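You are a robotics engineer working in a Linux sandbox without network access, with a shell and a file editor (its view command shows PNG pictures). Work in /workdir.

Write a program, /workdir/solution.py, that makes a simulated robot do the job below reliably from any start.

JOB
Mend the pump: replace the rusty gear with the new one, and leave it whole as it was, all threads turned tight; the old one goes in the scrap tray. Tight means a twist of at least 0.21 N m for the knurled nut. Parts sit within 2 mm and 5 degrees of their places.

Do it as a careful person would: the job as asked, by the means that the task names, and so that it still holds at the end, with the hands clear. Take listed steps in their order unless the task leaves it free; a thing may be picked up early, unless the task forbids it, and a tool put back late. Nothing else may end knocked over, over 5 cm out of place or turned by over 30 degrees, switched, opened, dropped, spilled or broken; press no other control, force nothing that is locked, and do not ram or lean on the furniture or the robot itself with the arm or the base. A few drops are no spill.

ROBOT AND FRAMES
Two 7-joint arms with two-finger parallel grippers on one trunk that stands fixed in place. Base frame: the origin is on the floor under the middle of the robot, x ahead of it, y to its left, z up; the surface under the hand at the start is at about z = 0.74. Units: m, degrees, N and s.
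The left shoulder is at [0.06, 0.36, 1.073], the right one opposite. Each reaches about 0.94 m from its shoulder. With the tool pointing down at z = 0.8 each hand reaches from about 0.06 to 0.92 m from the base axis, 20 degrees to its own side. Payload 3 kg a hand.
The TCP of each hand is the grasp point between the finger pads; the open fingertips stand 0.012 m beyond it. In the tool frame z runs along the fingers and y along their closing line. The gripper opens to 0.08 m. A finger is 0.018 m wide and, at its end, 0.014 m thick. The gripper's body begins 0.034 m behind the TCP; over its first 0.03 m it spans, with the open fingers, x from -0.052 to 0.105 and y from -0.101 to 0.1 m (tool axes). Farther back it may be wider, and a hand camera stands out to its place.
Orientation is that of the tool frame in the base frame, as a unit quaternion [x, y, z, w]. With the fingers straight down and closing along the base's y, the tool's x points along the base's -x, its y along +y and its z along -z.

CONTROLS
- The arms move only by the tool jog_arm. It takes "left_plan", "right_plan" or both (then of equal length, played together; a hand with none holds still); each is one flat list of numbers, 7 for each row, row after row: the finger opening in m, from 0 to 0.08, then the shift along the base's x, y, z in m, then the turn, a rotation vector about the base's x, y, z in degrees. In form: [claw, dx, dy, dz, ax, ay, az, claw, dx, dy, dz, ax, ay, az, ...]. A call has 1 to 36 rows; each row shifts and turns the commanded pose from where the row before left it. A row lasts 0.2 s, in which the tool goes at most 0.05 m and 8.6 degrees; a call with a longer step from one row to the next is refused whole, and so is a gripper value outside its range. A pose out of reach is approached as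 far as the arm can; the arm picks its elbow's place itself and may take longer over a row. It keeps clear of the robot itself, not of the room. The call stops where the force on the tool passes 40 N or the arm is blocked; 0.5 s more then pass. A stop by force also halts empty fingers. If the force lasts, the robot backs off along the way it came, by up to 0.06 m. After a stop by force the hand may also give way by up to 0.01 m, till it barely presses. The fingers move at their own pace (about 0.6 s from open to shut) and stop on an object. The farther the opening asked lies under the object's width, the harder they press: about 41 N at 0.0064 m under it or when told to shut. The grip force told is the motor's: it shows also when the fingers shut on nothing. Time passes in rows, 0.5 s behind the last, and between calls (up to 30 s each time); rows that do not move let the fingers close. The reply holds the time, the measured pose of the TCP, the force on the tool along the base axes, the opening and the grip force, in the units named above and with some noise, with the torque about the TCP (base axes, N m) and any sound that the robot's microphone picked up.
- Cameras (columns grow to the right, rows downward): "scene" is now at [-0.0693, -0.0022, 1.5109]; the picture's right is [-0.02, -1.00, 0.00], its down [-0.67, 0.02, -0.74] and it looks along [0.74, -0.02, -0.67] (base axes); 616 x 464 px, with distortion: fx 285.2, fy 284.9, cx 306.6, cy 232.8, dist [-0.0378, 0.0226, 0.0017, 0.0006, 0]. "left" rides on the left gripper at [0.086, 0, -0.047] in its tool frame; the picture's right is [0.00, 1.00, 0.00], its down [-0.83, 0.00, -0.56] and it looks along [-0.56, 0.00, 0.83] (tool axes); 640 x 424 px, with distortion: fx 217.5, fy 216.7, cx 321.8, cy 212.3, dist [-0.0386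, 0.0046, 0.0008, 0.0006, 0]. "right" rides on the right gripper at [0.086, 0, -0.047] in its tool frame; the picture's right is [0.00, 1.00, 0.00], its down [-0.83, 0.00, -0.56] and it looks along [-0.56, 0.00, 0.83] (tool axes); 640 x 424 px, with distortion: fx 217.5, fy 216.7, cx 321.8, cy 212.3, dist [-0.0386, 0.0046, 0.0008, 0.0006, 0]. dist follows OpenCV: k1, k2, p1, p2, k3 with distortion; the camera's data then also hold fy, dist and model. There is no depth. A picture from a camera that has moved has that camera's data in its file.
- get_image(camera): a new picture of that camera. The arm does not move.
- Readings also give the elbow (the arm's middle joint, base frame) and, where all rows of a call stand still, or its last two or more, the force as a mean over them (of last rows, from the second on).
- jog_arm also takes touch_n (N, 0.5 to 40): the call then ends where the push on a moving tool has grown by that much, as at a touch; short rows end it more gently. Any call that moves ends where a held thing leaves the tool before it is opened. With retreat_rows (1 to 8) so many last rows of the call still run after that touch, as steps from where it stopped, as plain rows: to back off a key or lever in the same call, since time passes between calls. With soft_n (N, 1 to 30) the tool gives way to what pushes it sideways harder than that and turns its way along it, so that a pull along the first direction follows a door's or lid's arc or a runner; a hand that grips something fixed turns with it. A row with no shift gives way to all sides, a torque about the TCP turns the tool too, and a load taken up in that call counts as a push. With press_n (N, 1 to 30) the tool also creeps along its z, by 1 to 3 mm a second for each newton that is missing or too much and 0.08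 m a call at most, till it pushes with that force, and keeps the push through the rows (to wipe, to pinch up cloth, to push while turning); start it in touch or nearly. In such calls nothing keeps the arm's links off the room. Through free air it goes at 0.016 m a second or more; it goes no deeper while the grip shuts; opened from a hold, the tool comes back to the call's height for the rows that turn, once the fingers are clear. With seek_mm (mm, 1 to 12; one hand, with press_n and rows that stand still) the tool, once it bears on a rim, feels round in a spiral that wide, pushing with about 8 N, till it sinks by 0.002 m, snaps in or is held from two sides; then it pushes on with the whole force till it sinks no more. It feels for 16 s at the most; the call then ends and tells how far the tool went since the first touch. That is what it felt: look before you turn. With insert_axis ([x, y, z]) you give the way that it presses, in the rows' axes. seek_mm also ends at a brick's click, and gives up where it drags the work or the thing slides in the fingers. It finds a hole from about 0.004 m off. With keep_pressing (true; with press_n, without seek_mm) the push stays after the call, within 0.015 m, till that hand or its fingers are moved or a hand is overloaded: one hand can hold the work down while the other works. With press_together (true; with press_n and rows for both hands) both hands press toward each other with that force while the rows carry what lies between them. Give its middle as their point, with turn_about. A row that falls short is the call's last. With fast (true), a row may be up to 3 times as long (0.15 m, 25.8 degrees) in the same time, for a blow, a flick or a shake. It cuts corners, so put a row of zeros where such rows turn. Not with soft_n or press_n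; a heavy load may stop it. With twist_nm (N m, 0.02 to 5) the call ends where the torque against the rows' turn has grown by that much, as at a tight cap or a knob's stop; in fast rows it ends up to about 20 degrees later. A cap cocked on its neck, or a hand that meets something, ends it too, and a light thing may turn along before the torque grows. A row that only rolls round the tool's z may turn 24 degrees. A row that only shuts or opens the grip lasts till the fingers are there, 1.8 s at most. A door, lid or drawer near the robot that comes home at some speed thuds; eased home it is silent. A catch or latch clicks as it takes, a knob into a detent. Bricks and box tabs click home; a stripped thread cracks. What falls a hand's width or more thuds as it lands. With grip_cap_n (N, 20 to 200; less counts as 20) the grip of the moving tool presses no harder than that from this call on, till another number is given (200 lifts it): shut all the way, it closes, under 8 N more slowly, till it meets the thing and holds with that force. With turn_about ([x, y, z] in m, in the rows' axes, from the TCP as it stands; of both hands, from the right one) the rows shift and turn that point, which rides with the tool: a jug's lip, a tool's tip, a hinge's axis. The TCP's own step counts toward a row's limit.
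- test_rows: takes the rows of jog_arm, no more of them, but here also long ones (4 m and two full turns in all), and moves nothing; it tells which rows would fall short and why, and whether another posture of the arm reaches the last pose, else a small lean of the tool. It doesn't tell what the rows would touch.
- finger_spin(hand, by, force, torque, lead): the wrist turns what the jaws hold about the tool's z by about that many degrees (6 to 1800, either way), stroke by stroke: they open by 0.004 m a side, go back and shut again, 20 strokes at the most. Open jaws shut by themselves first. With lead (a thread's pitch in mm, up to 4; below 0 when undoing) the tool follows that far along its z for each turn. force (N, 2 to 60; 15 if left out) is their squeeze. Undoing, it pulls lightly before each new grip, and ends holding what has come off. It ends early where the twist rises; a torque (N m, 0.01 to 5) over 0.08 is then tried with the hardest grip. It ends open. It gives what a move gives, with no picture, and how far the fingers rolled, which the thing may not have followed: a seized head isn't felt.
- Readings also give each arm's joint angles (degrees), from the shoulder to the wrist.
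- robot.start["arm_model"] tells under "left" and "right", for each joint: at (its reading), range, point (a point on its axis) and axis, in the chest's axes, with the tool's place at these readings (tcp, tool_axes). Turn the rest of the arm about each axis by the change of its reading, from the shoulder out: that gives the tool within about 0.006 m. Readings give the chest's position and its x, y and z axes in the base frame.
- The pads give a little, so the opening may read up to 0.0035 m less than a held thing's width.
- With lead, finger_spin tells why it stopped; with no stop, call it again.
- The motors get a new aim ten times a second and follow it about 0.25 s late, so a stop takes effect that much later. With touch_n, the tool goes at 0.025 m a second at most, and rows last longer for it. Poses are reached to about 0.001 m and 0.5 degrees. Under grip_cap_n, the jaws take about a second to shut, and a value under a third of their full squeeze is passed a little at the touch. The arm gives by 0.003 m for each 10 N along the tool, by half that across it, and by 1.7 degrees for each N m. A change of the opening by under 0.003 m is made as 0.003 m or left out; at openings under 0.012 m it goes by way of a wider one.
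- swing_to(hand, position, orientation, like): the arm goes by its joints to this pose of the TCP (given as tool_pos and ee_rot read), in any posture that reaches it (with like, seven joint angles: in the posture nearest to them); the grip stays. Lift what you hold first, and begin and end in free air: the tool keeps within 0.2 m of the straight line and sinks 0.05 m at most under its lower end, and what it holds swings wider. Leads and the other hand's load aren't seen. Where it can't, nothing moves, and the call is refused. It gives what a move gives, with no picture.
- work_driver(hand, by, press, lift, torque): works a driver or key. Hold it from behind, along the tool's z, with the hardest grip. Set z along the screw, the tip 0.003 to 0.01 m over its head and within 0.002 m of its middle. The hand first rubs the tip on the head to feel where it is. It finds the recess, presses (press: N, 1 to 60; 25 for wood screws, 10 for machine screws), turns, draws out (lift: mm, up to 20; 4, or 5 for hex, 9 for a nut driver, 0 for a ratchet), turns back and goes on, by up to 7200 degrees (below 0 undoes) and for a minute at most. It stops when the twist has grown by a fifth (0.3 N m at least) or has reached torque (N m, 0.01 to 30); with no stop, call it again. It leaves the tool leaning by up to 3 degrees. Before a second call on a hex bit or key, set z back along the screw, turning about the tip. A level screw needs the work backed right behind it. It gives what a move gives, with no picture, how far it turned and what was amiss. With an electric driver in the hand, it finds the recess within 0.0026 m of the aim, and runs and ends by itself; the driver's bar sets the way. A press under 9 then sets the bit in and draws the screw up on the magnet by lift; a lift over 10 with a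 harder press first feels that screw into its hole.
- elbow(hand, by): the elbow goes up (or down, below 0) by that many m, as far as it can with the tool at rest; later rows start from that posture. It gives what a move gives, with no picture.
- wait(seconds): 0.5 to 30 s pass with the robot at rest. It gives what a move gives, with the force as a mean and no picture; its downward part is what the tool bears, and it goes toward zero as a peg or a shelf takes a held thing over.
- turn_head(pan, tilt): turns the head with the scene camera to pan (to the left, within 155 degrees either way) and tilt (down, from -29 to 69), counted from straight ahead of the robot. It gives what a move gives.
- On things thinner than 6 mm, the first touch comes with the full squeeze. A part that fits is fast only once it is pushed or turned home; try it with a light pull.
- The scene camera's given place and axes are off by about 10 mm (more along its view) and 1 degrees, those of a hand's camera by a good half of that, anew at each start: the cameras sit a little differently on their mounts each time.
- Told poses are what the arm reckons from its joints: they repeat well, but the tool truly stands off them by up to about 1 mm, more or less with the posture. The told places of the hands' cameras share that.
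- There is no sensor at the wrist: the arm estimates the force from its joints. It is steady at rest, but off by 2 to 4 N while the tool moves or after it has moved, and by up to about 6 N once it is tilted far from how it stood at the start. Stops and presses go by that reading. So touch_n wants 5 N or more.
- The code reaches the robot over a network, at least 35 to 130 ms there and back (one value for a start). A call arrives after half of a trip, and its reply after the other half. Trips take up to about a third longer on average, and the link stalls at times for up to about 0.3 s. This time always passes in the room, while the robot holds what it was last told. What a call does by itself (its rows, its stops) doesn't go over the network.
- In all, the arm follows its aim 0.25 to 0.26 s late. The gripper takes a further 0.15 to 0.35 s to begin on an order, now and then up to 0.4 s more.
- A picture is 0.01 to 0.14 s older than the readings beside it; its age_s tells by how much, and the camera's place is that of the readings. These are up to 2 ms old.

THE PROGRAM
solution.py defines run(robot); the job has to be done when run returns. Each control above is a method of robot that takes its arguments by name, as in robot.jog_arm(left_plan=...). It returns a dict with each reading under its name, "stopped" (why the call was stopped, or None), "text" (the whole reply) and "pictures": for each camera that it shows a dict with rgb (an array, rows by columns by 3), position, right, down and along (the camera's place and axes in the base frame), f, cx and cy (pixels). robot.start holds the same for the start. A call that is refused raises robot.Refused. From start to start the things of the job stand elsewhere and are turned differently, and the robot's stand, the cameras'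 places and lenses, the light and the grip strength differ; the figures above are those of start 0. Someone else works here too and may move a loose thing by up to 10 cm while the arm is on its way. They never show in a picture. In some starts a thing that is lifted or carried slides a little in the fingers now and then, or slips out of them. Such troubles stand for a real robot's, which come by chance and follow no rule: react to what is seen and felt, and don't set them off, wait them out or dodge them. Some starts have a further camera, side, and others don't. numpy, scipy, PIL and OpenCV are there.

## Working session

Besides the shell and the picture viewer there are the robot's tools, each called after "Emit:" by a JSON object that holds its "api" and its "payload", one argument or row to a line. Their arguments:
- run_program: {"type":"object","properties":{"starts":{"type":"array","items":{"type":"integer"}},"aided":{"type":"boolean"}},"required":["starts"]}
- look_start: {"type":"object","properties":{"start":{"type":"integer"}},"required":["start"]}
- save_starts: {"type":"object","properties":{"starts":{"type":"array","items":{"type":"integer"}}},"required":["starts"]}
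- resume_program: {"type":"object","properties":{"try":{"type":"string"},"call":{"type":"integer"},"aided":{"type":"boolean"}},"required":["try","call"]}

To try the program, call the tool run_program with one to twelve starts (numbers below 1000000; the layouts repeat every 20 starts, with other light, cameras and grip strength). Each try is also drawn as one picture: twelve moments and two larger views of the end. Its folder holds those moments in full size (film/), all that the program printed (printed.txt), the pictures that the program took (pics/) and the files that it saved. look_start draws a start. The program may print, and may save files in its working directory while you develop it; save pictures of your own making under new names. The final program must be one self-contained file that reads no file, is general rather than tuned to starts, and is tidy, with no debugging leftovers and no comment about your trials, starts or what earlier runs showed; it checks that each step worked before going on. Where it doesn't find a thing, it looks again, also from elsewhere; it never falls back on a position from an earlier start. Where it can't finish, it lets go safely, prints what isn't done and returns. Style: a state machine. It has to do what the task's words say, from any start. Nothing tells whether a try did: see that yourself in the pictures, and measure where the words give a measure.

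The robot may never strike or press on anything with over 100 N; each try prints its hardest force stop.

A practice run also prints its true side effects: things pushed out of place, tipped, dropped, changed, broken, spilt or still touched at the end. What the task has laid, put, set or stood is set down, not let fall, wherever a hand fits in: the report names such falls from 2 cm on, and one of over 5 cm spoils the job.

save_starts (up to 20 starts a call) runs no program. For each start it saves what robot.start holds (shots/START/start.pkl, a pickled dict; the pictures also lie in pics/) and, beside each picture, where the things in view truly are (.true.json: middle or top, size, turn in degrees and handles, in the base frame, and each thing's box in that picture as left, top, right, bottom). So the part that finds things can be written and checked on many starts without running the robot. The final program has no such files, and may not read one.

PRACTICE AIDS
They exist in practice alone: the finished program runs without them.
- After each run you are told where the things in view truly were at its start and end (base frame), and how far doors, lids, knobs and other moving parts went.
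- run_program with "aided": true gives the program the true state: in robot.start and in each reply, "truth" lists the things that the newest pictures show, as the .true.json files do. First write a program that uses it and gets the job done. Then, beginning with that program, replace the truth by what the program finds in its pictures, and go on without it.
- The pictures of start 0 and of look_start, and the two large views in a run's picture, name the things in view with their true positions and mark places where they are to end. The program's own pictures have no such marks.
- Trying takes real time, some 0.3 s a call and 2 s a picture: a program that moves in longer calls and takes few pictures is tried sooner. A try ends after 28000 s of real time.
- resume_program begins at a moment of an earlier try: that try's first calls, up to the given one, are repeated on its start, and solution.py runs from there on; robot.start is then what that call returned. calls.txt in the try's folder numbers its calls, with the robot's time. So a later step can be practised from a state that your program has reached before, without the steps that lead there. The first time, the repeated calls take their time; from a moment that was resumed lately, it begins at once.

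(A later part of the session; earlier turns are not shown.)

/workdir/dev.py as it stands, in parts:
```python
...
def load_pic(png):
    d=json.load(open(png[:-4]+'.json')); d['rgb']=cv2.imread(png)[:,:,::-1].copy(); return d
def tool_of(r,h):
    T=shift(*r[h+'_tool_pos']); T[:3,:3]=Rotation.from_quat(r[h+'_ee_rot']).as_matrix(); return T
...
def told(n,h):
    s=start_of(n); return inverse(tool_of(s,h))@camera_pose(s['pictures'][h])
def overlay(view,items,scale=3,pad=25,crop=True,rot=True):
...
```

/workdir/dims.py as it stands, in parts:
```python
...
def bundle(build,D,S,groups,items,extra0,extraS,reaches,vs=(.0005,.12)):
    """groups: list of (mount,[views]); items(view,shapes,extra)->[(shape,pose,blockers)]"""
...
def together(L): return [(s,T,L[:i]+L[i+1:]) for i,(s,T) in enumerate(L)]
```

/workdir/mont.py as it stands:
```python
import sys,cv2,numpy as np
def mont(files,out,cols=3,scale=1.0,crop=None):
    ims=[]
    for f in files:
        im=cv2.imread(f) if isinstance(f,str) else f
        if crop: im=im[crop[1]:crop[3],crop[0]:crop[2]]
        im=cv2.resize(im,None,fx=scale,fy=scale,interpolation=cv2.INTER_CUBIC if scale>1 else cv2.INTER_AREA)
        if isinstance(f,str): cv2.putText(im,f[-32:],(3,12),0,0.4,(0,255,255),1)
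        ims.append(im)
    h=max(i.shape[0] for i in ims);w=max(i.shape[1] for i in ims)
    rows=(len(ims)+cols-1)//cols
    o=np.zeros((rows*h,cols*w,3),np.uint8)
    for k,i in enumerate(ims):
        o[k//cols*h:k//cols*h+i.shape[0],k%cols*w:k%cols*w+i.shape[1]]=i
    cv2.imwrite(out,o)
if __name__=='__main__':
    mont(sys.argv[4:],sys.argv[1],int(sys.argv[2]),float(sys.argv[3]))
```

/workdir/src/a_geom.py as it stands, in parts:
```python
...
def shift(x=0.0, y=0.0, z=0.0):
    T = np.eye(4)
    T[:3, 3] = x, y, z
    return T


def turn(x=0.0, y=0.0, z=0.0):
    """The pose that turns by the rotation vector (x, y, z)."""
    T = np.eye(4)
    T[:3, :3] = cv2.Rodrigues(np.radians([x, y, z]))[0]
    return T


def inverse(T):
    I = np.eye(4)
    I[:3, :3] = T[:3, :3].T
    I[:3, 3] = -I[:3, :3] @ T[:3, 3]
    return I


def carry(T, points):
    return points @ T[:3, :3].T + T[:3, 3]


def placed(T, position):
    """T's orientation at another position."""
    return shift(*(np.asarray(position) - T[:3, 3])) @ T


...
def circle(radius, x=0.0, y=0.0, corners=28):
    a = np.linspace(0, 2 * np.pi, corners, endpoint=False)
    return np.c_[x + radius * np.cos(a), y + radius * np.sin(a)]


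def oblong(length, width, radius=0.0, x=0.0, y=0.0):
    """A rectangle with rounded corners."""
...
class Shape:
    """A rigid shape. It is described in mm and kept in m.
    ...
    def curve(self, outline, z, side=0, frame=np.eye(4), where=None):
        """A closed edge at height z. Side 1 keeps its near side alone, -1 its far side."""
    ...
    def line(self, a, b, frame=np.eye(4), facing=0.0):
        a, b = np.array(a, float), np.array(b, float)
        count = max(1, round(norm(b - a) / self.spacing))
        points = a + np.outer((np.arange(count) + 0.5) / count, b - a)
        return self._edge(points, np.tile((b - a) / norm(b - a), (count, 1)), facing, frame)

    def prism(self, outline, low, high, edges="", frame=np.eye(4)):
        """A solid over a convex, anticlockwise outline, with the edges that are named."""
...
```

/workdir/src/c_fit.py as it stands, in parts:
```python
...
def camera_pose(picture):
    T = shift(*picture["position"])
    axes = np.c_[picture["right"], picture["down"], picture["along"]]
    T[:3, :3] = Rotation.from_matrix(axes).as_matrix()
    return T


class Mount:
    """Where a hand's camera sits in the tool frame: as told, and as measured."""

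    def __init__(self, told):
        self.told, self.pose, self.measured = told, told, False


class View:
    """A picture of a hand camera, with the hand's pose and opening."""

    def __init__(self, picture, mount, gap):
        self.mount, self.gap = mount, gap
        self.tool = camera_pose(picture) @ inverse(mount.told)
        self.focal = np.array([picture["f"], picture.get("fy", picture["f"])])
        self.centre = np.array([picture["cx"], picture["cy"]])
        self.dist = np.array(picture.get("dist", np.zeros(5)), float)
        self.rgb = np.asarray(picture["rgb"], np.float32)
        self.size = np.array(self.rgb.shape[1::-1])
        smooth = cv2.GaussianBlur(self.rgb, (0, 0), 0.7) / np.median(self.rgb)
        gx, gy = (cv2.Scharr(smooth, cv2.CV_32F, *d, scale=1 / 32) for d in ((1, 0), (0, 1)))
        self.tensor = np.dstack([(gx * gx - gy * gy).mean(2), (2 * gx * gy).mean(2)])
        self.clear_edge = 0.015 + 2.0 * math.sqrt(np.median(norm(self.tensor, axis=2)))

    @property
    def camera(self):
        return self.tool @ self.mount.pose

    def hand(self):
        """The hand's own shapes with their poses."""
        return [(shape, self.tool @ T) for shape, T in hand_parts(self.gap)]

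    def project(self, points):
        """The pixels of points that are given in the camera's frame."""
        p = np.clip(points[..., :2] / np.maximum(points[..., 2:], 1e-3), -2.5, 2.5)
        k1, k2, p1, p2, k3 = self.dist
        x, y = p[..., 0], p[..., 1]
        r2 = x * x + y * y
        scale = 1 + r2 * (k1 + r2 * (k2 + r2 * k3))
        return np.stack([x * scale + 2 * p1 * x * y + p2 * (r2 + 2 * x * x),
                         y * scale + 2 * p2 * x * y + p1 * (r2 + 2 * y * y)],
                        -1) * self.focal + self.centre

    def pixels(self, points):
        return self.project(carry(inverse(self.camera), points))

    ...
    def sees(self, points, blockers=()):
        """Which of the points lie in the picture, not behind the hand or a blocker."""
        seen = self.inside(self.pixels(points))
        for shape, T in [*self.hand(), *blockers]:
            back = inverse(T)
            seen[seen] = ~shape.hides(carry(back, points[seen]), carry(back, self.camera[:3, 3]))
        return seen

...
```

View /workdir/v/a.png

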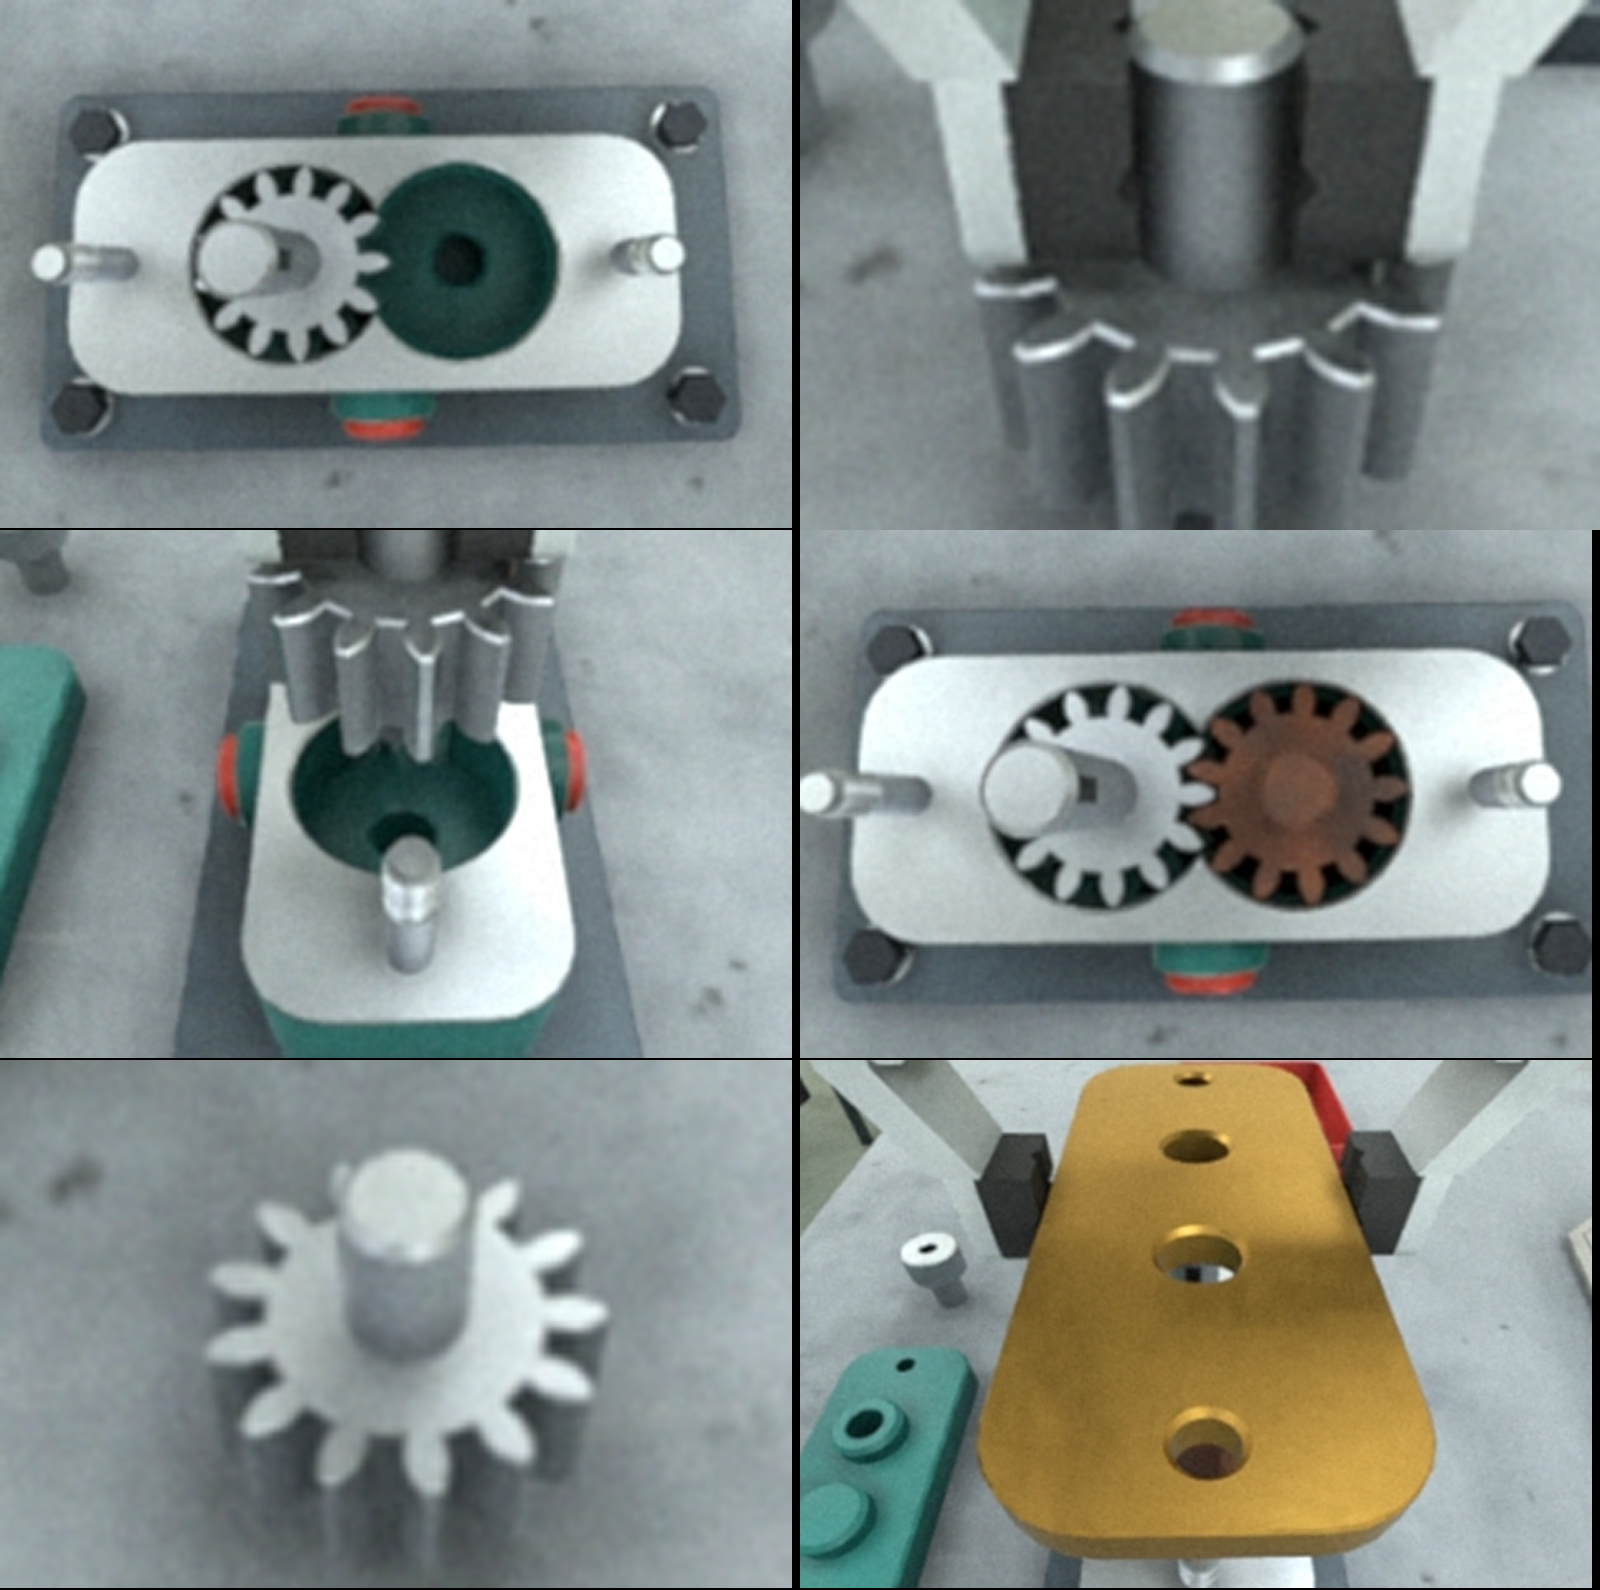

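```bash
cd /workdir && cat > t_fit2.py <<'E'
from dims import *
D=dict(bl=200.6,bw=104.6,bh=8.3,br=6.5,bx=86,by=39,wr=6.3,wz=12,z1=52,z2=62.5,fr=16,ci=0,cz=75,co=0,cf=75,sr=13.6,z4=81.7,hr=13.8,n1=95,n2=107.7,tr=13.8,fr2=13.8,n3=107.7,nr=7.9,nh=4.3,pz=28.2,pr=12.4,py=38,qr=11.5,qy=41,dr=6.9,dz=96.5,
       pt=9,pt2=9.5,pt3=9.5,px=9,px2=9,pz0=-6,pz1=9.3)
S={k:1.5 for k in D}
S['px']=S['px2']=.2;S['co']=S['fr2']=.3
def build(d):
    g=type('d',(),d); F=oblong(140,58,g.fr)
    c=Shape(2.5).prism(oblong(g.bl,g.bw,g.br),0,g.bh,'top bottom sides').prism(F,g.bh,g.z1,'top bottom sides').prism(F,g.z1,g.z2,'top sides').prism(F,g.z2,74.5,'sides')
    c.curve(oblong(140-2*g.ci,58-2*g.ci,g.fr-g.ci),g.cz,1).curve(oblong(140-2*g.co,58-2*g.co,g.fr-g.co),g.cf,-1)
    for x in (-1,1):
        f=shift(z=g.pz*MM)@turn(x=90*x)
        c.prism(circle(g.pr),29,g.py,'top sides',f).prism(circle(g.qr),g.py,g.qy,'top',f)
        for y in (-1,1): c.prism(circle(g.wr,x*g.bx,y*g.by),g.bh,g.wz,'top')
        c.prism(circle(g.sr,x*19.5),75.3,g.z4,'top bottom sides')
    c.prism(circle(g.dr,19.5),g.z4,g.dz,'top sides')
    n=Shape(1.3).prism(circle(g.nr),76,g.n1,'sides').prism(circle(g.hr),g.n1,107,'bottom sides').curve(circle(g.nh),107.8).curve(circle(g.tr),g.n2,1).curve(circle(g.fr2),g.n3,-1)
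    p=Shape(.8).line((g.px,1.5,g.pz1),(g.px,8,g.pz1)).line((g.px,g.pt,8.5),(g.px,g.pt2,-5)).line((6,g.pt3,g.pz0),(-8,g.pt3,g.pz0)).line((-g.px2,2,g.pz0),(-g.px2,8,g.pz0))
    return dict(c=c,n=n,p=p)
MIR=np.diag([1,-1,1,1.])
def items(v,sh,e):
    L=together([(sh['c'],v.P),(sh['n'],v.P@shift(.058)),(sh['n'],v.P@shift(-.058))])
    return L+[(sh['p'],v.tool@m@shift(y=v.gap/2),()) for m in (np.eye(4),MIR)]
dev.hand_parts=lambda gap:[(HIDE,turn(z=a)@shift(y=gap/2)) for a in (0,180)]
HIDE=Shape(5).prism(oblong(16,7,y=4.5),-4,8,'')
groups=[]; _,MP=pickle.load(open('dims1.pkl','rb'))
for (n,p),mp in zip(((2,(.63,-.1)),(7,(.73,-.1)),(13,(.68,0)),(11,(.63,-.1))),MP):
    s,log=pickle.load(open(f'runs/012_start{n}/log.pkl','rb')); m=Mount(told(n,'right')); m.pose=mp; vv=[]
    for l in log[:13]:
        v=View(l['pic'],m,l['after']['right_finger_gap']); v.tool=placed(v.tool,l['after']['right_tool_pos']); v.P=shift(*p,.74)@turn(z=90); vv.append(v)
    groups.append((m,vv))
D,e,ms,vs=bundle(build,D,S,groups,items,[],[],(4,3,2,1.5,1.5,1.5))
print(ms*[1e3,1e3,1e3,1,1,1])
for i in range(4):
    o=vs[13*i:][:13]
    print('true-toldtool',o[:,:3].mean(0)*1e3,o[:,:3].std(0)*1e3,'rot sd',o[:,3:].std(0))
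pickle.dump((D,[m.pose for m,_ in groups]),open('dims2.pkl','wb'))
sh=build(D)
mont([overlay(groups[k][1][i],items(groups[k][1][i],sh,None)[3:],4) for k,i in ((0,1),(1,4),(2,2),(3,5))],'v/a.png',2,.7)
E
time python3 t_fit2.py
```

```text
rms 0.23575381732047151
{'bl': 200.61, 'bw': 104.52, 'bh': 8.5, 'br': 6.56, 'bx': 86.05, 'by': 39.01, 'wr': 6.43, 'wz': 12.29, 'z1': 52.23, 'z2': 63.42, 'fr': 16.03, 'ci': -0.12, 'cz': 75.05, 'co': 0.05, 'cf': 74.94, 'sr': 13.8, 'z4': 81.78, 'hr': 13.93, 'n1': 95.13, 'n2': 107.27, 'tr': 13.73, 'fr2': 13.24, 'n3': 108.03, 'nr': 8.01, 'nh': 4.3, 'pz': 31.4, 'pr': 9.69, 'py': 38.06, 'qr': 10.4, 'qy': 41.92, 'dr': 6.88, 'dz': 96.35, 'pt': 9.34, 'pt2': 9.43, 'pt3': 8.37, 'px': 8.87, 'px2': 8.54, 'pz0': -5.44, 'pz1': 9.84}
[[ 2.53 -3.2  -0.55 -0.11 -0.32  0.78]
 [ 1.79  0.78 -1.99 -0.17 -0.24 -0.05]
 [-0.13 -1.27  3.22  0.08 -0.51  0.96]
 [-0.69 -1.76 -0.57 -0.77 -0.08  0.  ]]
true-toldtool [ 0.04 -0.55 -0.13] [0.16 0.22 0.15] rot sd [0.03 0.05 0.03]
true-toldtool [ 0.19 -0.07  0.17] [0.14 0.15 0.14] rot sd [0.03 0.04 0.03]
true-toldtool [-0.15 -0.52  0.3 ] [0.24 0.32 0.15] rot sd [0.03 0.05 0.05]
true-toldtool [-0.11 -0.16 -0.34] [0.08 0.11 0.17] rot sd [0.03 0.04 0.02]
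real	0m31.517s
user	0m48.749s
sys	0m2.766s
```

View /workdir/v/a.png

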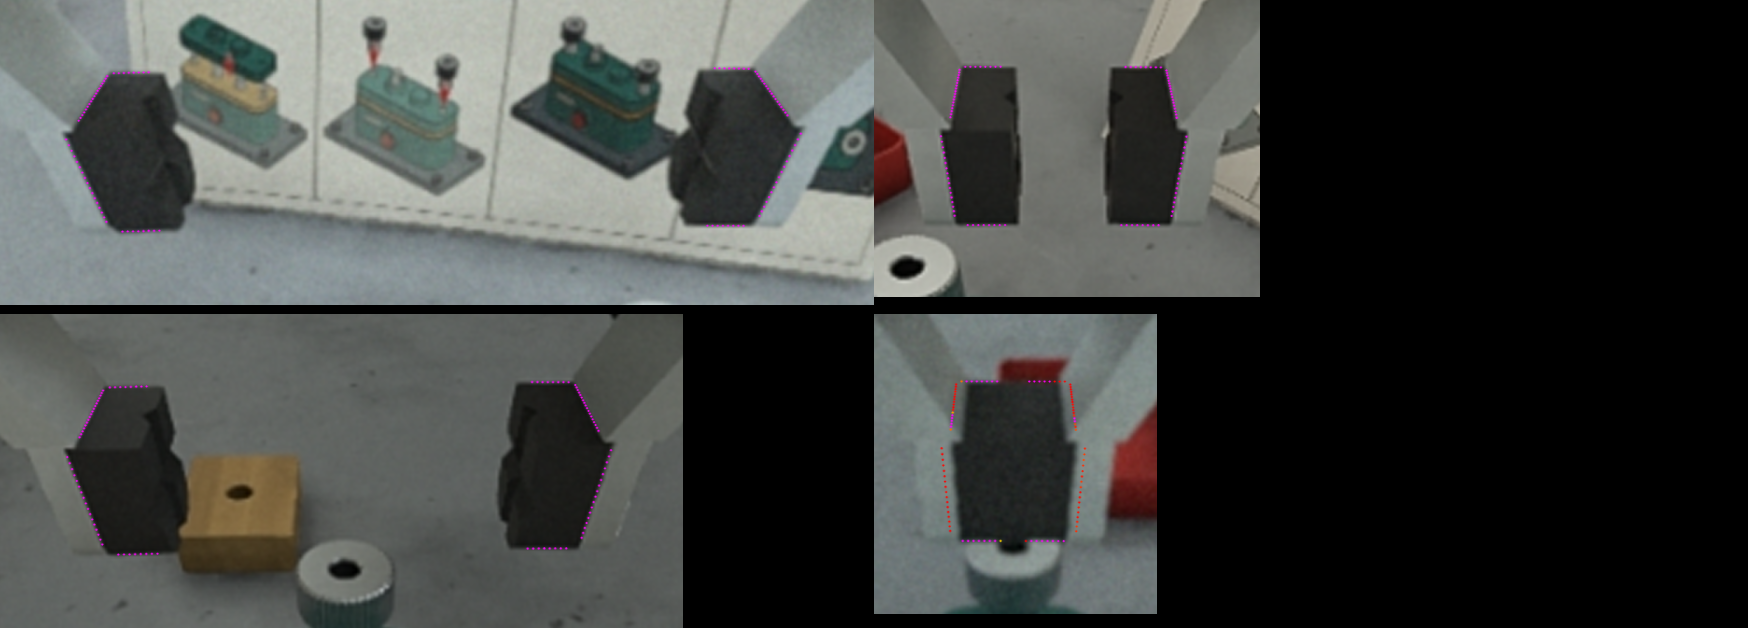

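```bash
cd /workdir && cat > t_fit3.py <<'E'
from dims import *
D=dict(a0=6.4,a1=6.5,a2=4.6,a3=1.8,r0=15.75,r3=22.5,gt=34.7,gb=14.7,sr=7,st=54,tr=6.5,pr=23,pz=54,z1=52.2,zf=54,ur=4,uz=87,ut=3.3,dz=96.4,
       h1=5.5,h2=8,pn=7.5,pf=7.7,pb=0.3,c1=5,c2=8,cb=.3,bore=7.3,floor=33.5)
S={k:1.2 for k in D}; S['r3']=.3
def outline(g):
    flank=((g.r0,g.a0),(18,g.a1),(20.3,g.a2),(g.r3,g.a3))
    tooth=[(r,-a) for r,a in flank]+[(r,a) for r,a in flank[::-1]]
    r,a=np.array([(r,a+k*TOOTH) for k in range(TEETH) for r,a in tooth]).T
    return np.c_[r*np.cos(np.radians(a)),r*np.sin(np.radians(a))]
def build(d):
    g=type('d',(),d); F=oblong(140,58,16)
    def gear(top):
        s=Shape(1.3).prism(circle(g.sr),0,14.5,'bottom sides').prism(circle(g.sr),34.5,top,'sides').curve(circle(g.tr),top+.01).prism(circle(17),g.gb,g.gt)
        return s.curve(outline(g),g.gt)
    c=Shape(2.5).prism(oblong(200.6,104.5,6.5),0,8.5,'top bottom sides').prism(F,8.5,52,'bottom sides').curve(F,g.z1,1).curve(F,g.zf,-1)
    for x in (-1,1):
        f=shift(z=31.4*MM)@turn(x=90*x)
        c.prism(circle(9.7),29,38,'top sides',f).prism(circle(10.4),38,41.9,'top',f)
        for y in (-1,1): c.prism(circle(6.4,x*86,y*39),8.5,12.3,'top')
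        c.prism(circle(g.ur,x*58,corners=16),54,g.uz,'sides').curve(circle(g.ut,x*58),g.uz+.01)
        c.curve(circle(g.pr,x*19.5,corners=60),g.pz,where=lambda p:p[:,0]*x>1)
    pl=Shape(2.5).prism(F,0,7.4,'sides').curve(F,g.pb).curve(F,g.pn,1).curve(F,g.pf,-1)
    co=Shape(2.5).prism(F,0,13,'sides top').curve(F,g.cb).curve(circle(g.c2,19.5),20)
    for x in (-1,1):
        pl.curve(circle(g.h1,x*58),7.8).curve(circle(g.h2,x*19.5),7.8)
        co.prism(circle(13.8,x*19.5),13.3,19.8,'top bottom sides').curve(circle(g.c1,x*58),13.7)
    return dict(c=c,g=gear(g.st),d=gear(g.dz-19),pl=pl,co=co)
P=shift(.63,-.1,.74)@turn(z=90)
def at(e,z=.74): return shift(e[0],e[1],z)@turn(z=e[2])
def items(v,sh,e):
    L=[]
    if 'c' in v.has: L+=[(sh['c'],P),(sh['d'],P@shift(.0195,0,.019)@turn(z=e[0]))]
    if 'o' in v.has: L+=[(sh['g'],P@shift(-.0195,0,.019)@turn(z=e[1]))]
    if 'P' in v.has: L+=[(sh['pl'],P@shift(z=.054))]
    if 'n' in v.has: L+=[(sh['g'],at(e[2:5]))]
    if 'v' in v.has: L+=[(sh['co'],at(e[5:8]))]
    if 'p' in v.has: L+=[(sh['pl'],at(e[8:11]))]
    return together(L)
dev.hand_parts=lambda gap:[(HIDE,turn(z=a)@shift(y=gap/2)) for a in (0,180)]
HIDE=Shape(5).prism(oblong(18,14,y=7),-6,10,'').prism(oblong(18,24,y=12),-34,-6,'')
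_,MP=pickle.load(open('dims2.pkl','rb')); m=Mount(told(2,'right')); m.pose=MP[0]
def V(r,n,has,gap=0.08):
    v=View(load_pic(glob.glob(f'runs/{r}*/pics/{n:03d}_right.png')[0]),m,gap); v.has=has; return v
vv=[V('005',75,'cPv'),V('005',77,'cPv'),V('005',92,'con'),V('005',94,'conv'),V('005',96,'conv'),V('006',98,'covp'),V('006',113,'cn'),V('006',115,'cnv',.04),V('006',117,'cvp',.04),V('006',132,'n',.03),V('006',141,'vp',.014),V('008',163,'cPv')]
os.system("grep -n 'place\\|park\\|0.7535\\|0.753' runs/005_start2/solution.py | head")
e0=[180,180,.57,-.302,82,.515,-.1,90,.44,-.1,90]
sh=build(D)
mont([overlay(v,items(v,sh,e0),1,crop=False) for v in vv],'v/a.png',3,.8)
if len(sys.argv)>1:
    e0=eval(sys.argv[1])
    D,e,ms,vs=bundle(build,D,S,[(m,vv)],items,e0,[5,5,.001,.001,5,.005,.005,2,.005,.005,2],(6,5,4,3,2,1.5,1.5),(.001,.15))
    print(e,ms*[1e3,1e3,1e3,1,1,1]); sh=build(D)
    mont([overlay(vv[i],items(vv[i],sh,e)[a:b],sc) for i,a,b,sc in ((4,0,3,4),(7,0,2,4),(9,0,1,7),(10,0,2,3))],'v/a.png',2,.9)
E
python3 t_fit3.py
```

```text
(no output)
```

View /workdir/v/a.png

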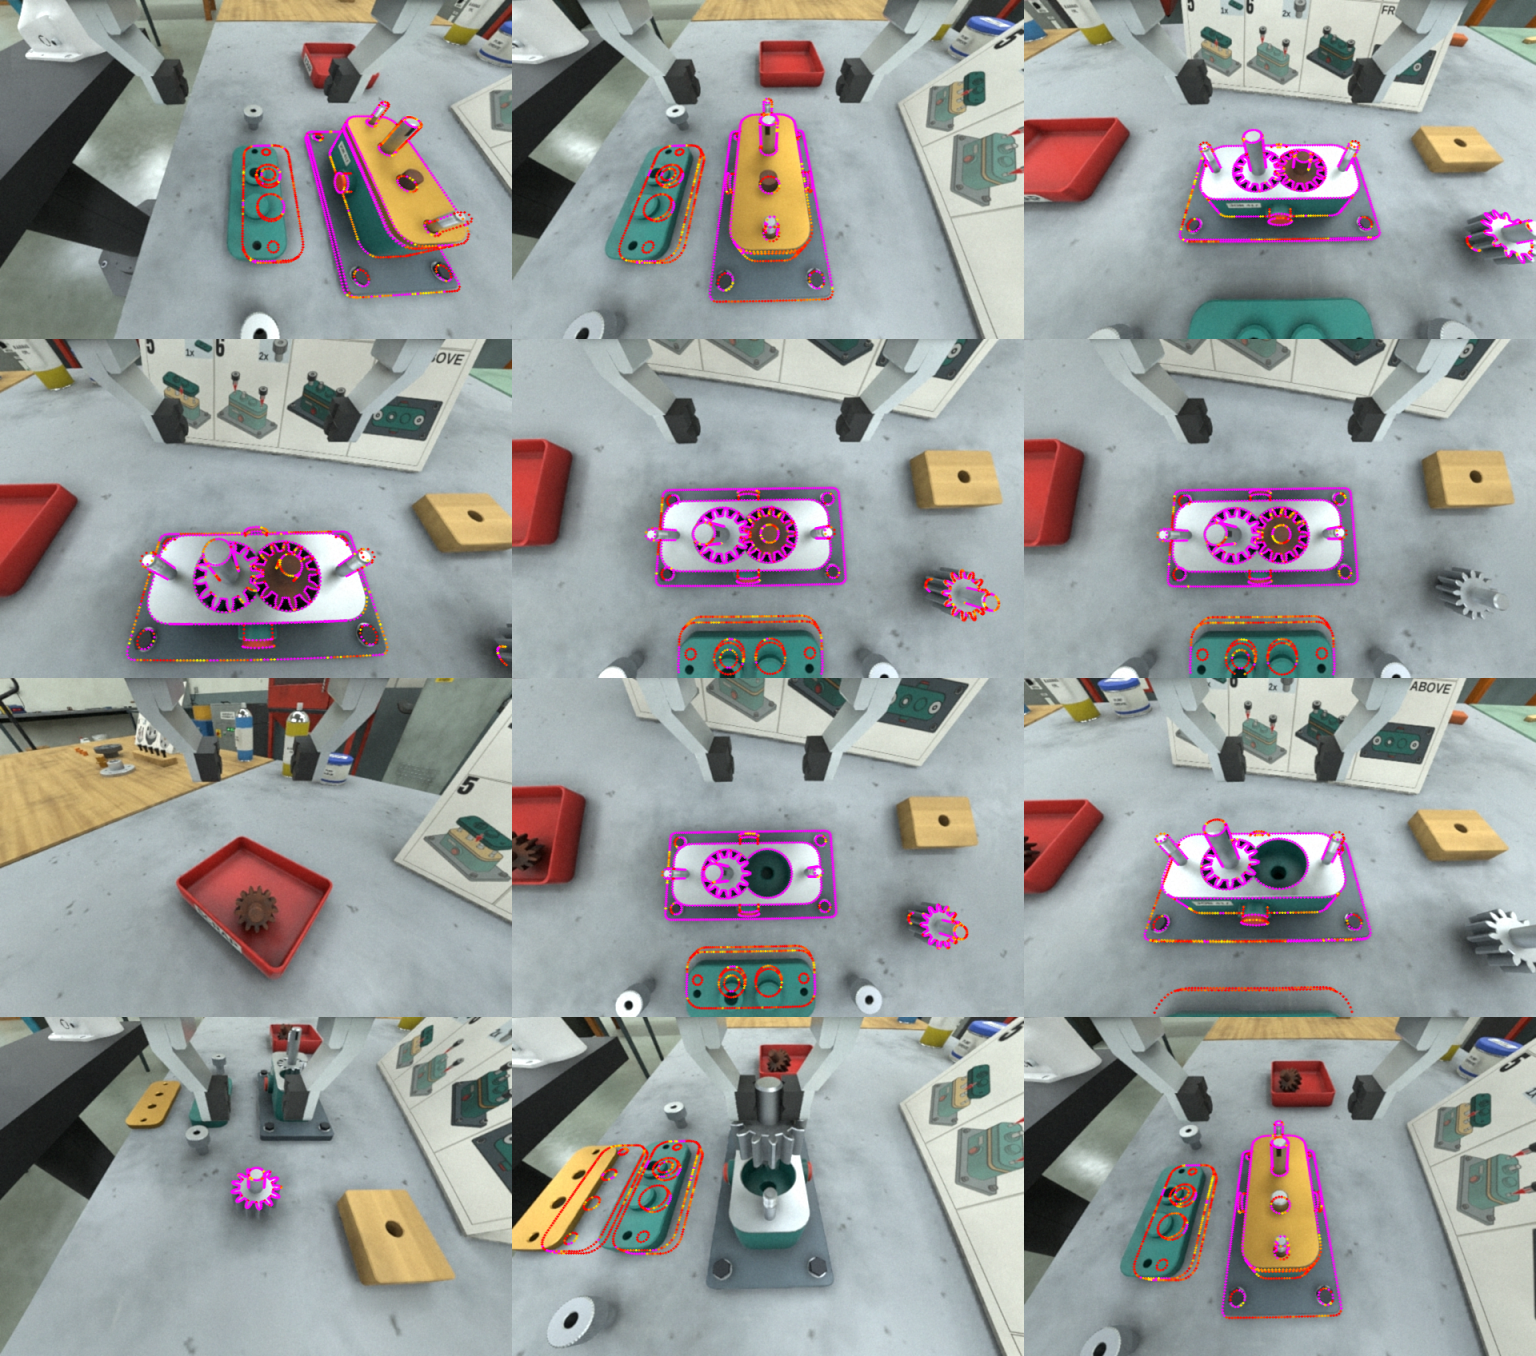

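```bash
cd /workdir && sed -i "s/V('006',113,'cn'),//; s/V('006',141,'vp',.014)/V('006',141,'vp',.014),V('008',150,'vp')/; s/((4,0,3,4),(7,0,2,4),(9,0,1,7),(10,0,2,3))/((4,0,3,4),(6,0,2,4),(8,0,1,7),(10,0,2,3))/" t_fit3.py && time python3 t_fit3.py "[180,180,.57,-.302,82,.50,-.1,90,.41,-.1,90]"
```

```text
rms 0.2293359206365611
{'a0': 4.97, 'a1': 7.77, 'a2': 5.73, 'a3': 1.34, 'r0': 15.82, 'r3': 22.43, 'gt': 34.27, 'gb': 14.7, 'sr': 6.95, 'st': 53.67, 'tr': 7.1, 'pr': 23.13, 'pz': 53.45, 'z1': 52.64, 'zf': 53.91, 'ur': 3.91, 'uz': 85.4, 'ut': 2.99, 'dz': 96.68, 'h1': 5.4, 'h2': 8.13, 'pn': 7.65, 'pf': 7.67, 'pb': 1.39, 'c1': 4.11, 'c2': 6.32, 'cb': 0.46, 'bore': 7.3, 'floor': 33.5}
[179.1  181.06   0.57  -0.3   82.07   0.5   -0.1   89.92   0.41  -0.1   90.42] [[ 1.99 -3.41 -1.18 -0.06 -0.35  0.78]]
real	0m12.352s
user	0m16.536s
sys	0m0.233s
```

View /workdir/v/a.png

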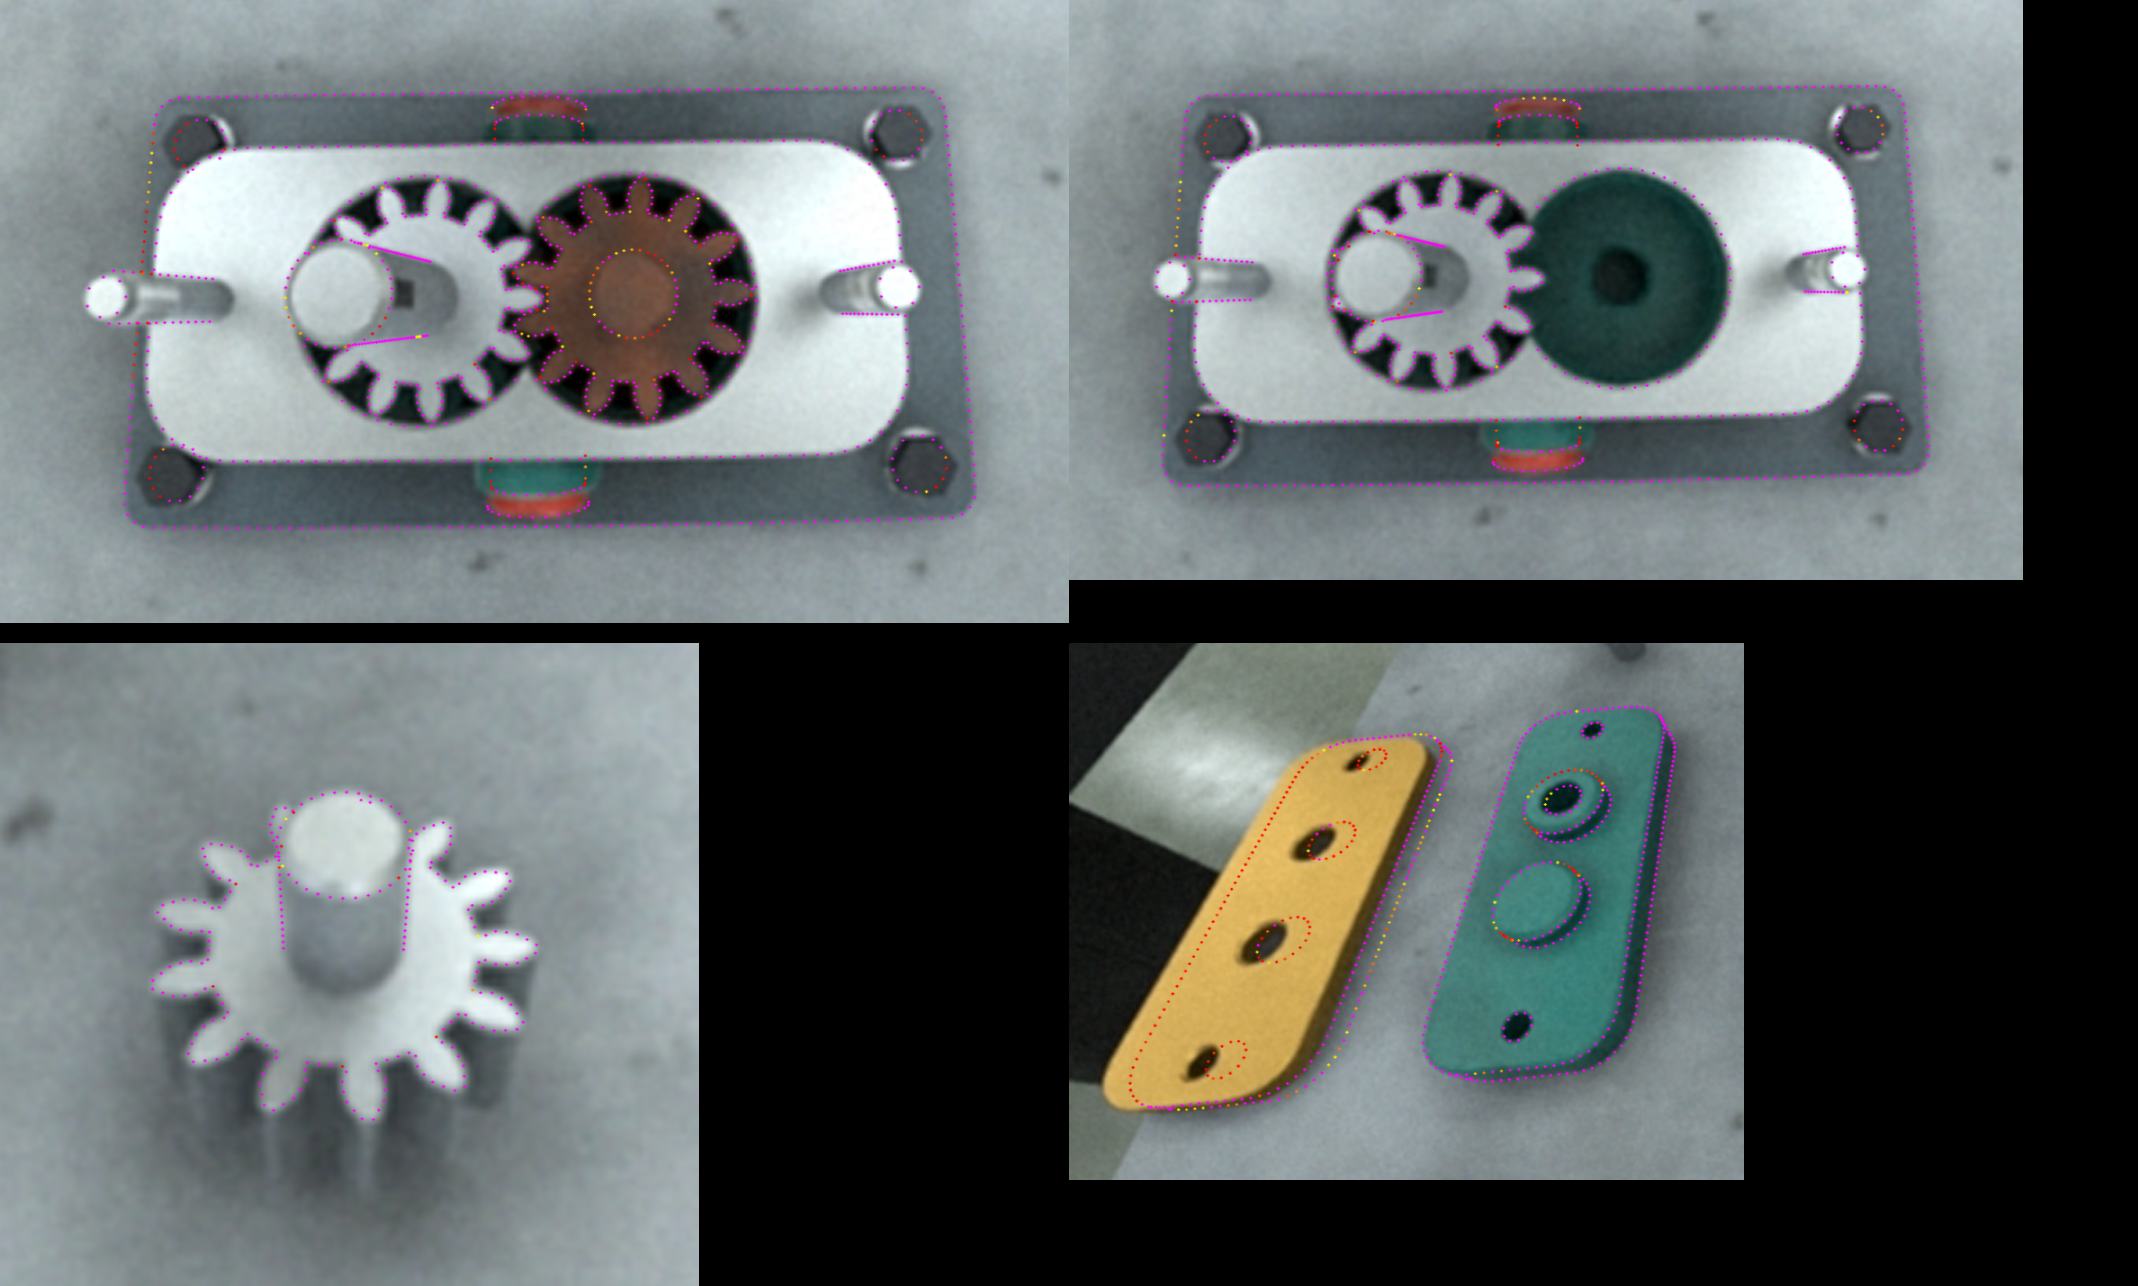

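```bash
cd /workdir && cat > src/b_models.py <<'E'
# ----------------------------------------------------------------------------
# The things of the job. Each has its origin at its foot and z up;
# the pump's x runs along it, toward the drive gear.
# ----------------------------------------------------------------------------

TEETH = 13
TOOTH = 360 / TEETH
STUD_X, GEAR_X = 58.0, 19.5
FLANGE = oblong(140, 58, 16)


def polar(corners):
    r, a = np.array(corners).T
    return np.c_[r * np.cos(np.radians(a)), r * np.sin(np.radians(a))]


def gear_shape(top):
    """A gear with a tooth on its x axis, a short stub below and a shaft up to `top`."""
    flank = [(15.8, 5.0), (18.0, 7.7), (20.3, 5.7), (22.45, 1.4)]
    tooth = [(r, -a) for r, a in flank] + flank[::-1]
    outline = polar([(r, a + k * TOOTH) for k in range(TEETH) for r, a in tooth])
    shape = Shape(1.3).prism(circle(15.8, corners=TEETH), 14.7, 34.3)
    shape.curve(outline, 14.7).curve(outline, 34.3)
    shape.prism(circle(7, corners=20), 1, 14.7, "bottom sides")
    shape.prism(circle(7, corners=20), 34.3, top - 1.2, "top sides")
    for k in range(TEETH):
        solid = polar([(15, -6), (18.3, -7.5), (22.45, 0), (18.3, 7.5), (15, 6)])
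        shape.prism(solid, 14.7, 34.3, "sides", turn(z=k * TOOTH))
    return shape


def casing_shape():
    shape = Shape(2.5).prism(oblong(200.6, 104.5, 6.5), 0, 8.5, "top bottom sides")
    shape.prism(FLANGE, 8.5, 53.9, "bottom sides").curve(FLANGE, 52.4, 1).curve(FLANGE, 53.9, -1)
    for x in (-1, 1):
        shape.prism(circle(3.9, x * STUD_X, corners=12), 54, 85.4, "sides")
        shape.curve(circle(3, x * STUD_X), 85.4)
        shape.curve(circle(23.1, x * GEAR_X, corners=60), 53.6, where=lambda p: p[:, 0] * x > 1)
        port = shift(z=31.4 * MM) @ turn(x=90 * x)
        shape.prism(circle(10.4, corners=16), 29, 41.9, "top", port)
        for y in (-1, 1):
            shape.prism(circle(6.4, x * 86, y * 39, corners=12), 8.5, 12.3, "top")
    return shape


def plate_shape():
    shape = Shape(2.5).prism(FLANGE, 0.5, 7.7, "top bottom sides")
    for x in (-1, 1):
        shape.curve(circle(5.4, x * STUD_X), 7.8).curve(circle(8.1, x * GEAR_X), 7.8)
    return shape


def cover_shape():
    shape = Shape(2.5).prism(FLANGE, 0.9, 13, "top bottom sides").curve(circle(7.3, GEAR_X), 20)
    for x in (-1, 1):
        shape.prism(circle(13.8, x * GEAR_X), 13.3, 19.8, "top bottom sides")
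        shape.curve(circle(4.2, x * STUD_X), 13.7)
    return shape


def nut_shape():
    shape = Shape(1.3).prism(circle(8), 0.3, 19, "bottom sides")
    shape.prism(circle(13.9), 19, 31.2, "bottom sides").curve(circle(4.3), 31.8)
    return shape.curve(circle(13.75), 31.3, 1).curve(circle(13.3), 32, -1).curve(circle(4.3), 0.2)


def tray_shape():
    rim = oblong(150, 120, 8)
    shape = Shape(3.0).prism(rim, 0, 4, "bottom").curve(rim, 30)
    for x, y, length, width in ((73, 0, 4, 110), (-73, 0, 4, 110), (0, 58, 140, 4), (0, -58, 140, 4)):
        shape.prism(oblong(length, width, x=x, y=y), 4, 30)
    return shape


CASING, PLATE, COVER, NUT, TRAY = casing_shape(), plate_shape(), cover_shape(), nut_shape(), tray_shape()
GEAR, DRIVE_GEAR = gear_shape(55), gear_shape(79)
BLOCK = Shape(3.0).prism(oblong(82, 64), 0, 24, "top bottom sides").curve(circle(8), 24)

# The hand, in the tool frame. A finger is given from its pad's face outward.
ACROSS = turn(y=90) @ turn(z=90)
FINGER = Shape(6.0).prism(oblong(18, 14, y=7), -6, 12).prism(
    np.array([(8, -5), (8, -20), (8, -36), (27, -36), (27, -24), (14, -5)], float)[[0, 2, 3, 4, 5]],
    -10.5, 10.5, frame=ACROSS)
PALM = (Shape(12.0).prism(oblong(60, 202), -105, -34)
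        .prism(oblong(160, 50, x=26.5), -100, -38).prism(circle(55, corners=8), -260, -100))
PAD_EDGES = Shape(0.8)
for side in (1, -1):
    pass
E
python3 - <<'E'
s=open('/workdir/src/b_models.py').read()
s=s[:s.index('# The hand, in the tool frame')]+'''# The hand, in the tool frame; a finger is given from its pad's face outward.
FINGER = Shape(6.0).prism(oblong(18, 14, y=7), -6, 12).prism(
    np.array([(7, -5), (7, -36), (27, -36), (27, -24), (14, -5)], float), -10.5, 10.5,
    frame=turn(y=90) @ turn(z=90))
PALM = (Shape(12.0).prism(oblong(60, 202), -105, -34).prism(oblong(158, 50, x=26.5), -100, -38)
        .prism(circle(55, corners=8), -260, -100))
WRIST = Shape(15.0).prism(circle(65, corners=8), -65, 65)


def pad_edges(side):
    """The outline of a finger's dark pad, by which the camera is set right."""
    shape = Shape(0.8)
    for a, b in (((8.87, 1.5, 9.84), (8.87, 8, 9.84)), ((8.87, 9.34, 8.5), (8.87, 9.43, -5)),
                 ((6, 8.37, -5.44), (-8, 8.37, -5.44)), ((-8.54, 2, -5.44), (-8.54, 8, -5.44))):
        shape.line(np.multiply(a, (1, side, 1)), np.multiply(b, (1, side, 1)))
    return shape


PAD_EDGES = {side: pad_edges(side) for side in (1, -1)}


def fingers(tool, gap):
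    return [(FINGER, tool @ turn(z=a) @ shift(y=gap / 2)) for a in (0, 180)]
'''
open('/workdir/src/b_models.py','w').write(s)
s=open('/workdir/src/c_fit.py').read()
a=s.index('class Mount:'); b=s.index('    def project(')
s=s[:a]+'''class Mount:
    """Where a hand's camera sits in the tool frame, and how far the hand is off its told place."""

    def __init__(self, told):
        self.told, self.pose = told, told
        self.offset = np.zeros(3)
        self.measured = False


class View:
    """A picture of a hand camera, with the hand's pose and opening."""

    def __init__(self, picture, mount, position, gap):
        self.mount, self.gap = mount, gap
        self.told = placed(camera_pose(picture) @ inverse(mount.told), position)
        self.focal = np.array([picture["f"], picture.get("fy", picture["f"])])
        self.centre = np.array([picture["cx"], picture["cy"]])
        self.dist = np.array(picture.get("dist", np.zeros(5)), float)
        self.rgb = np.asarray(picture["rgb"], np.float32)
        self.size = np.array(self.rgb.shape[1::-1])
        smooth = cv2.GaussianBlur(self.rgb, (0, 0), 0.7) / np.median(self.rgb)
        gx, gy = (cv2.Scharr(smooth, cv2.CV_32F, *d, scale=1 / 32) for d in ((1, 0), (0, 1)))
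        self.tensor = np.dstack([(gx * gx - gy * gy).mean(2), (2 * gx * gy).mean(2)])
        self.clear_edge = 0.015 + 2.0 * math.sqrt(np.median(norm(self.tensor, axis=2)))

    @property
    def tool(self):
        return shift(*self.mount.offset) @ self.told

    @property
    def camera(self):
        return self.tool @ self.mount.pose

'''+s[b:]
s=s.replace('''        """Which of the points lie in the picture, not behind the hand or a blocker."""''','''        """Which of the points lie in the picture, not behind a blocker."""''').replace("in [*self.hand(), *blockers]:","in blockers:")
open('/workdir/src/c_fit.py','w').write(s)
E
python3 - <<'E'
from dev import *
from mont import mont
ims=[]
for a in (0,45,90,180):
    last,r=pickle.load(open(f'runs/006_start2/hand{a}.pkl','rb'))
    v=View(r['pictures']['left'],Mount(told(2,'left')),last['left_tool_pos'],.08)
    T=tool_of(last,'right')
    if a: T=placed(turn(z=a)@T,T[:3,3])
    print(T[:3,3],last['right_finger_gap'])
    im=cv2.resize(r['pictures']['left']['rgb'][:,:,::-1],None,fx=2,fy=2)
    for sh,P in [(PALM,T),*fingers(T,last['right_finger_gap'])]:
        for p in v.pixels(carry(P,sh.skin)): cv2.circle(im,(int(p[0]*2),int(p[1]*2)),1,(0,0,255),-1)
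    ims.append(cv2.rotate(im,cv2.ROTATE_180))
mont(ims,'v/a.png',2,.65)
E
grep -n "hand" runs/006_start2/solution.py | tail -5
```

```text
[ 0.5499 -0.1201  1.0007] 0.0299
[ 0.5499 -0.1201  1.0007] 0.0299
[ 0.5499 -0.1201  1.0007] 0.0299
[ 0.5499 -0.1201  1.0007] 0.0299
13:    def __init__(s,robot,hand):
14:        s.r=robot; s.h=hand; s.last=robot.start; s.claw=0.08
16:        s.claw=min(0.08,s.last[hand+'_finger_gap']+0.0001) if s.last[hand+'_gripper_force']<3 else 0.0
81:        a.go(None,y); b.pic(f'hand{y}'); a.show('hand')
```

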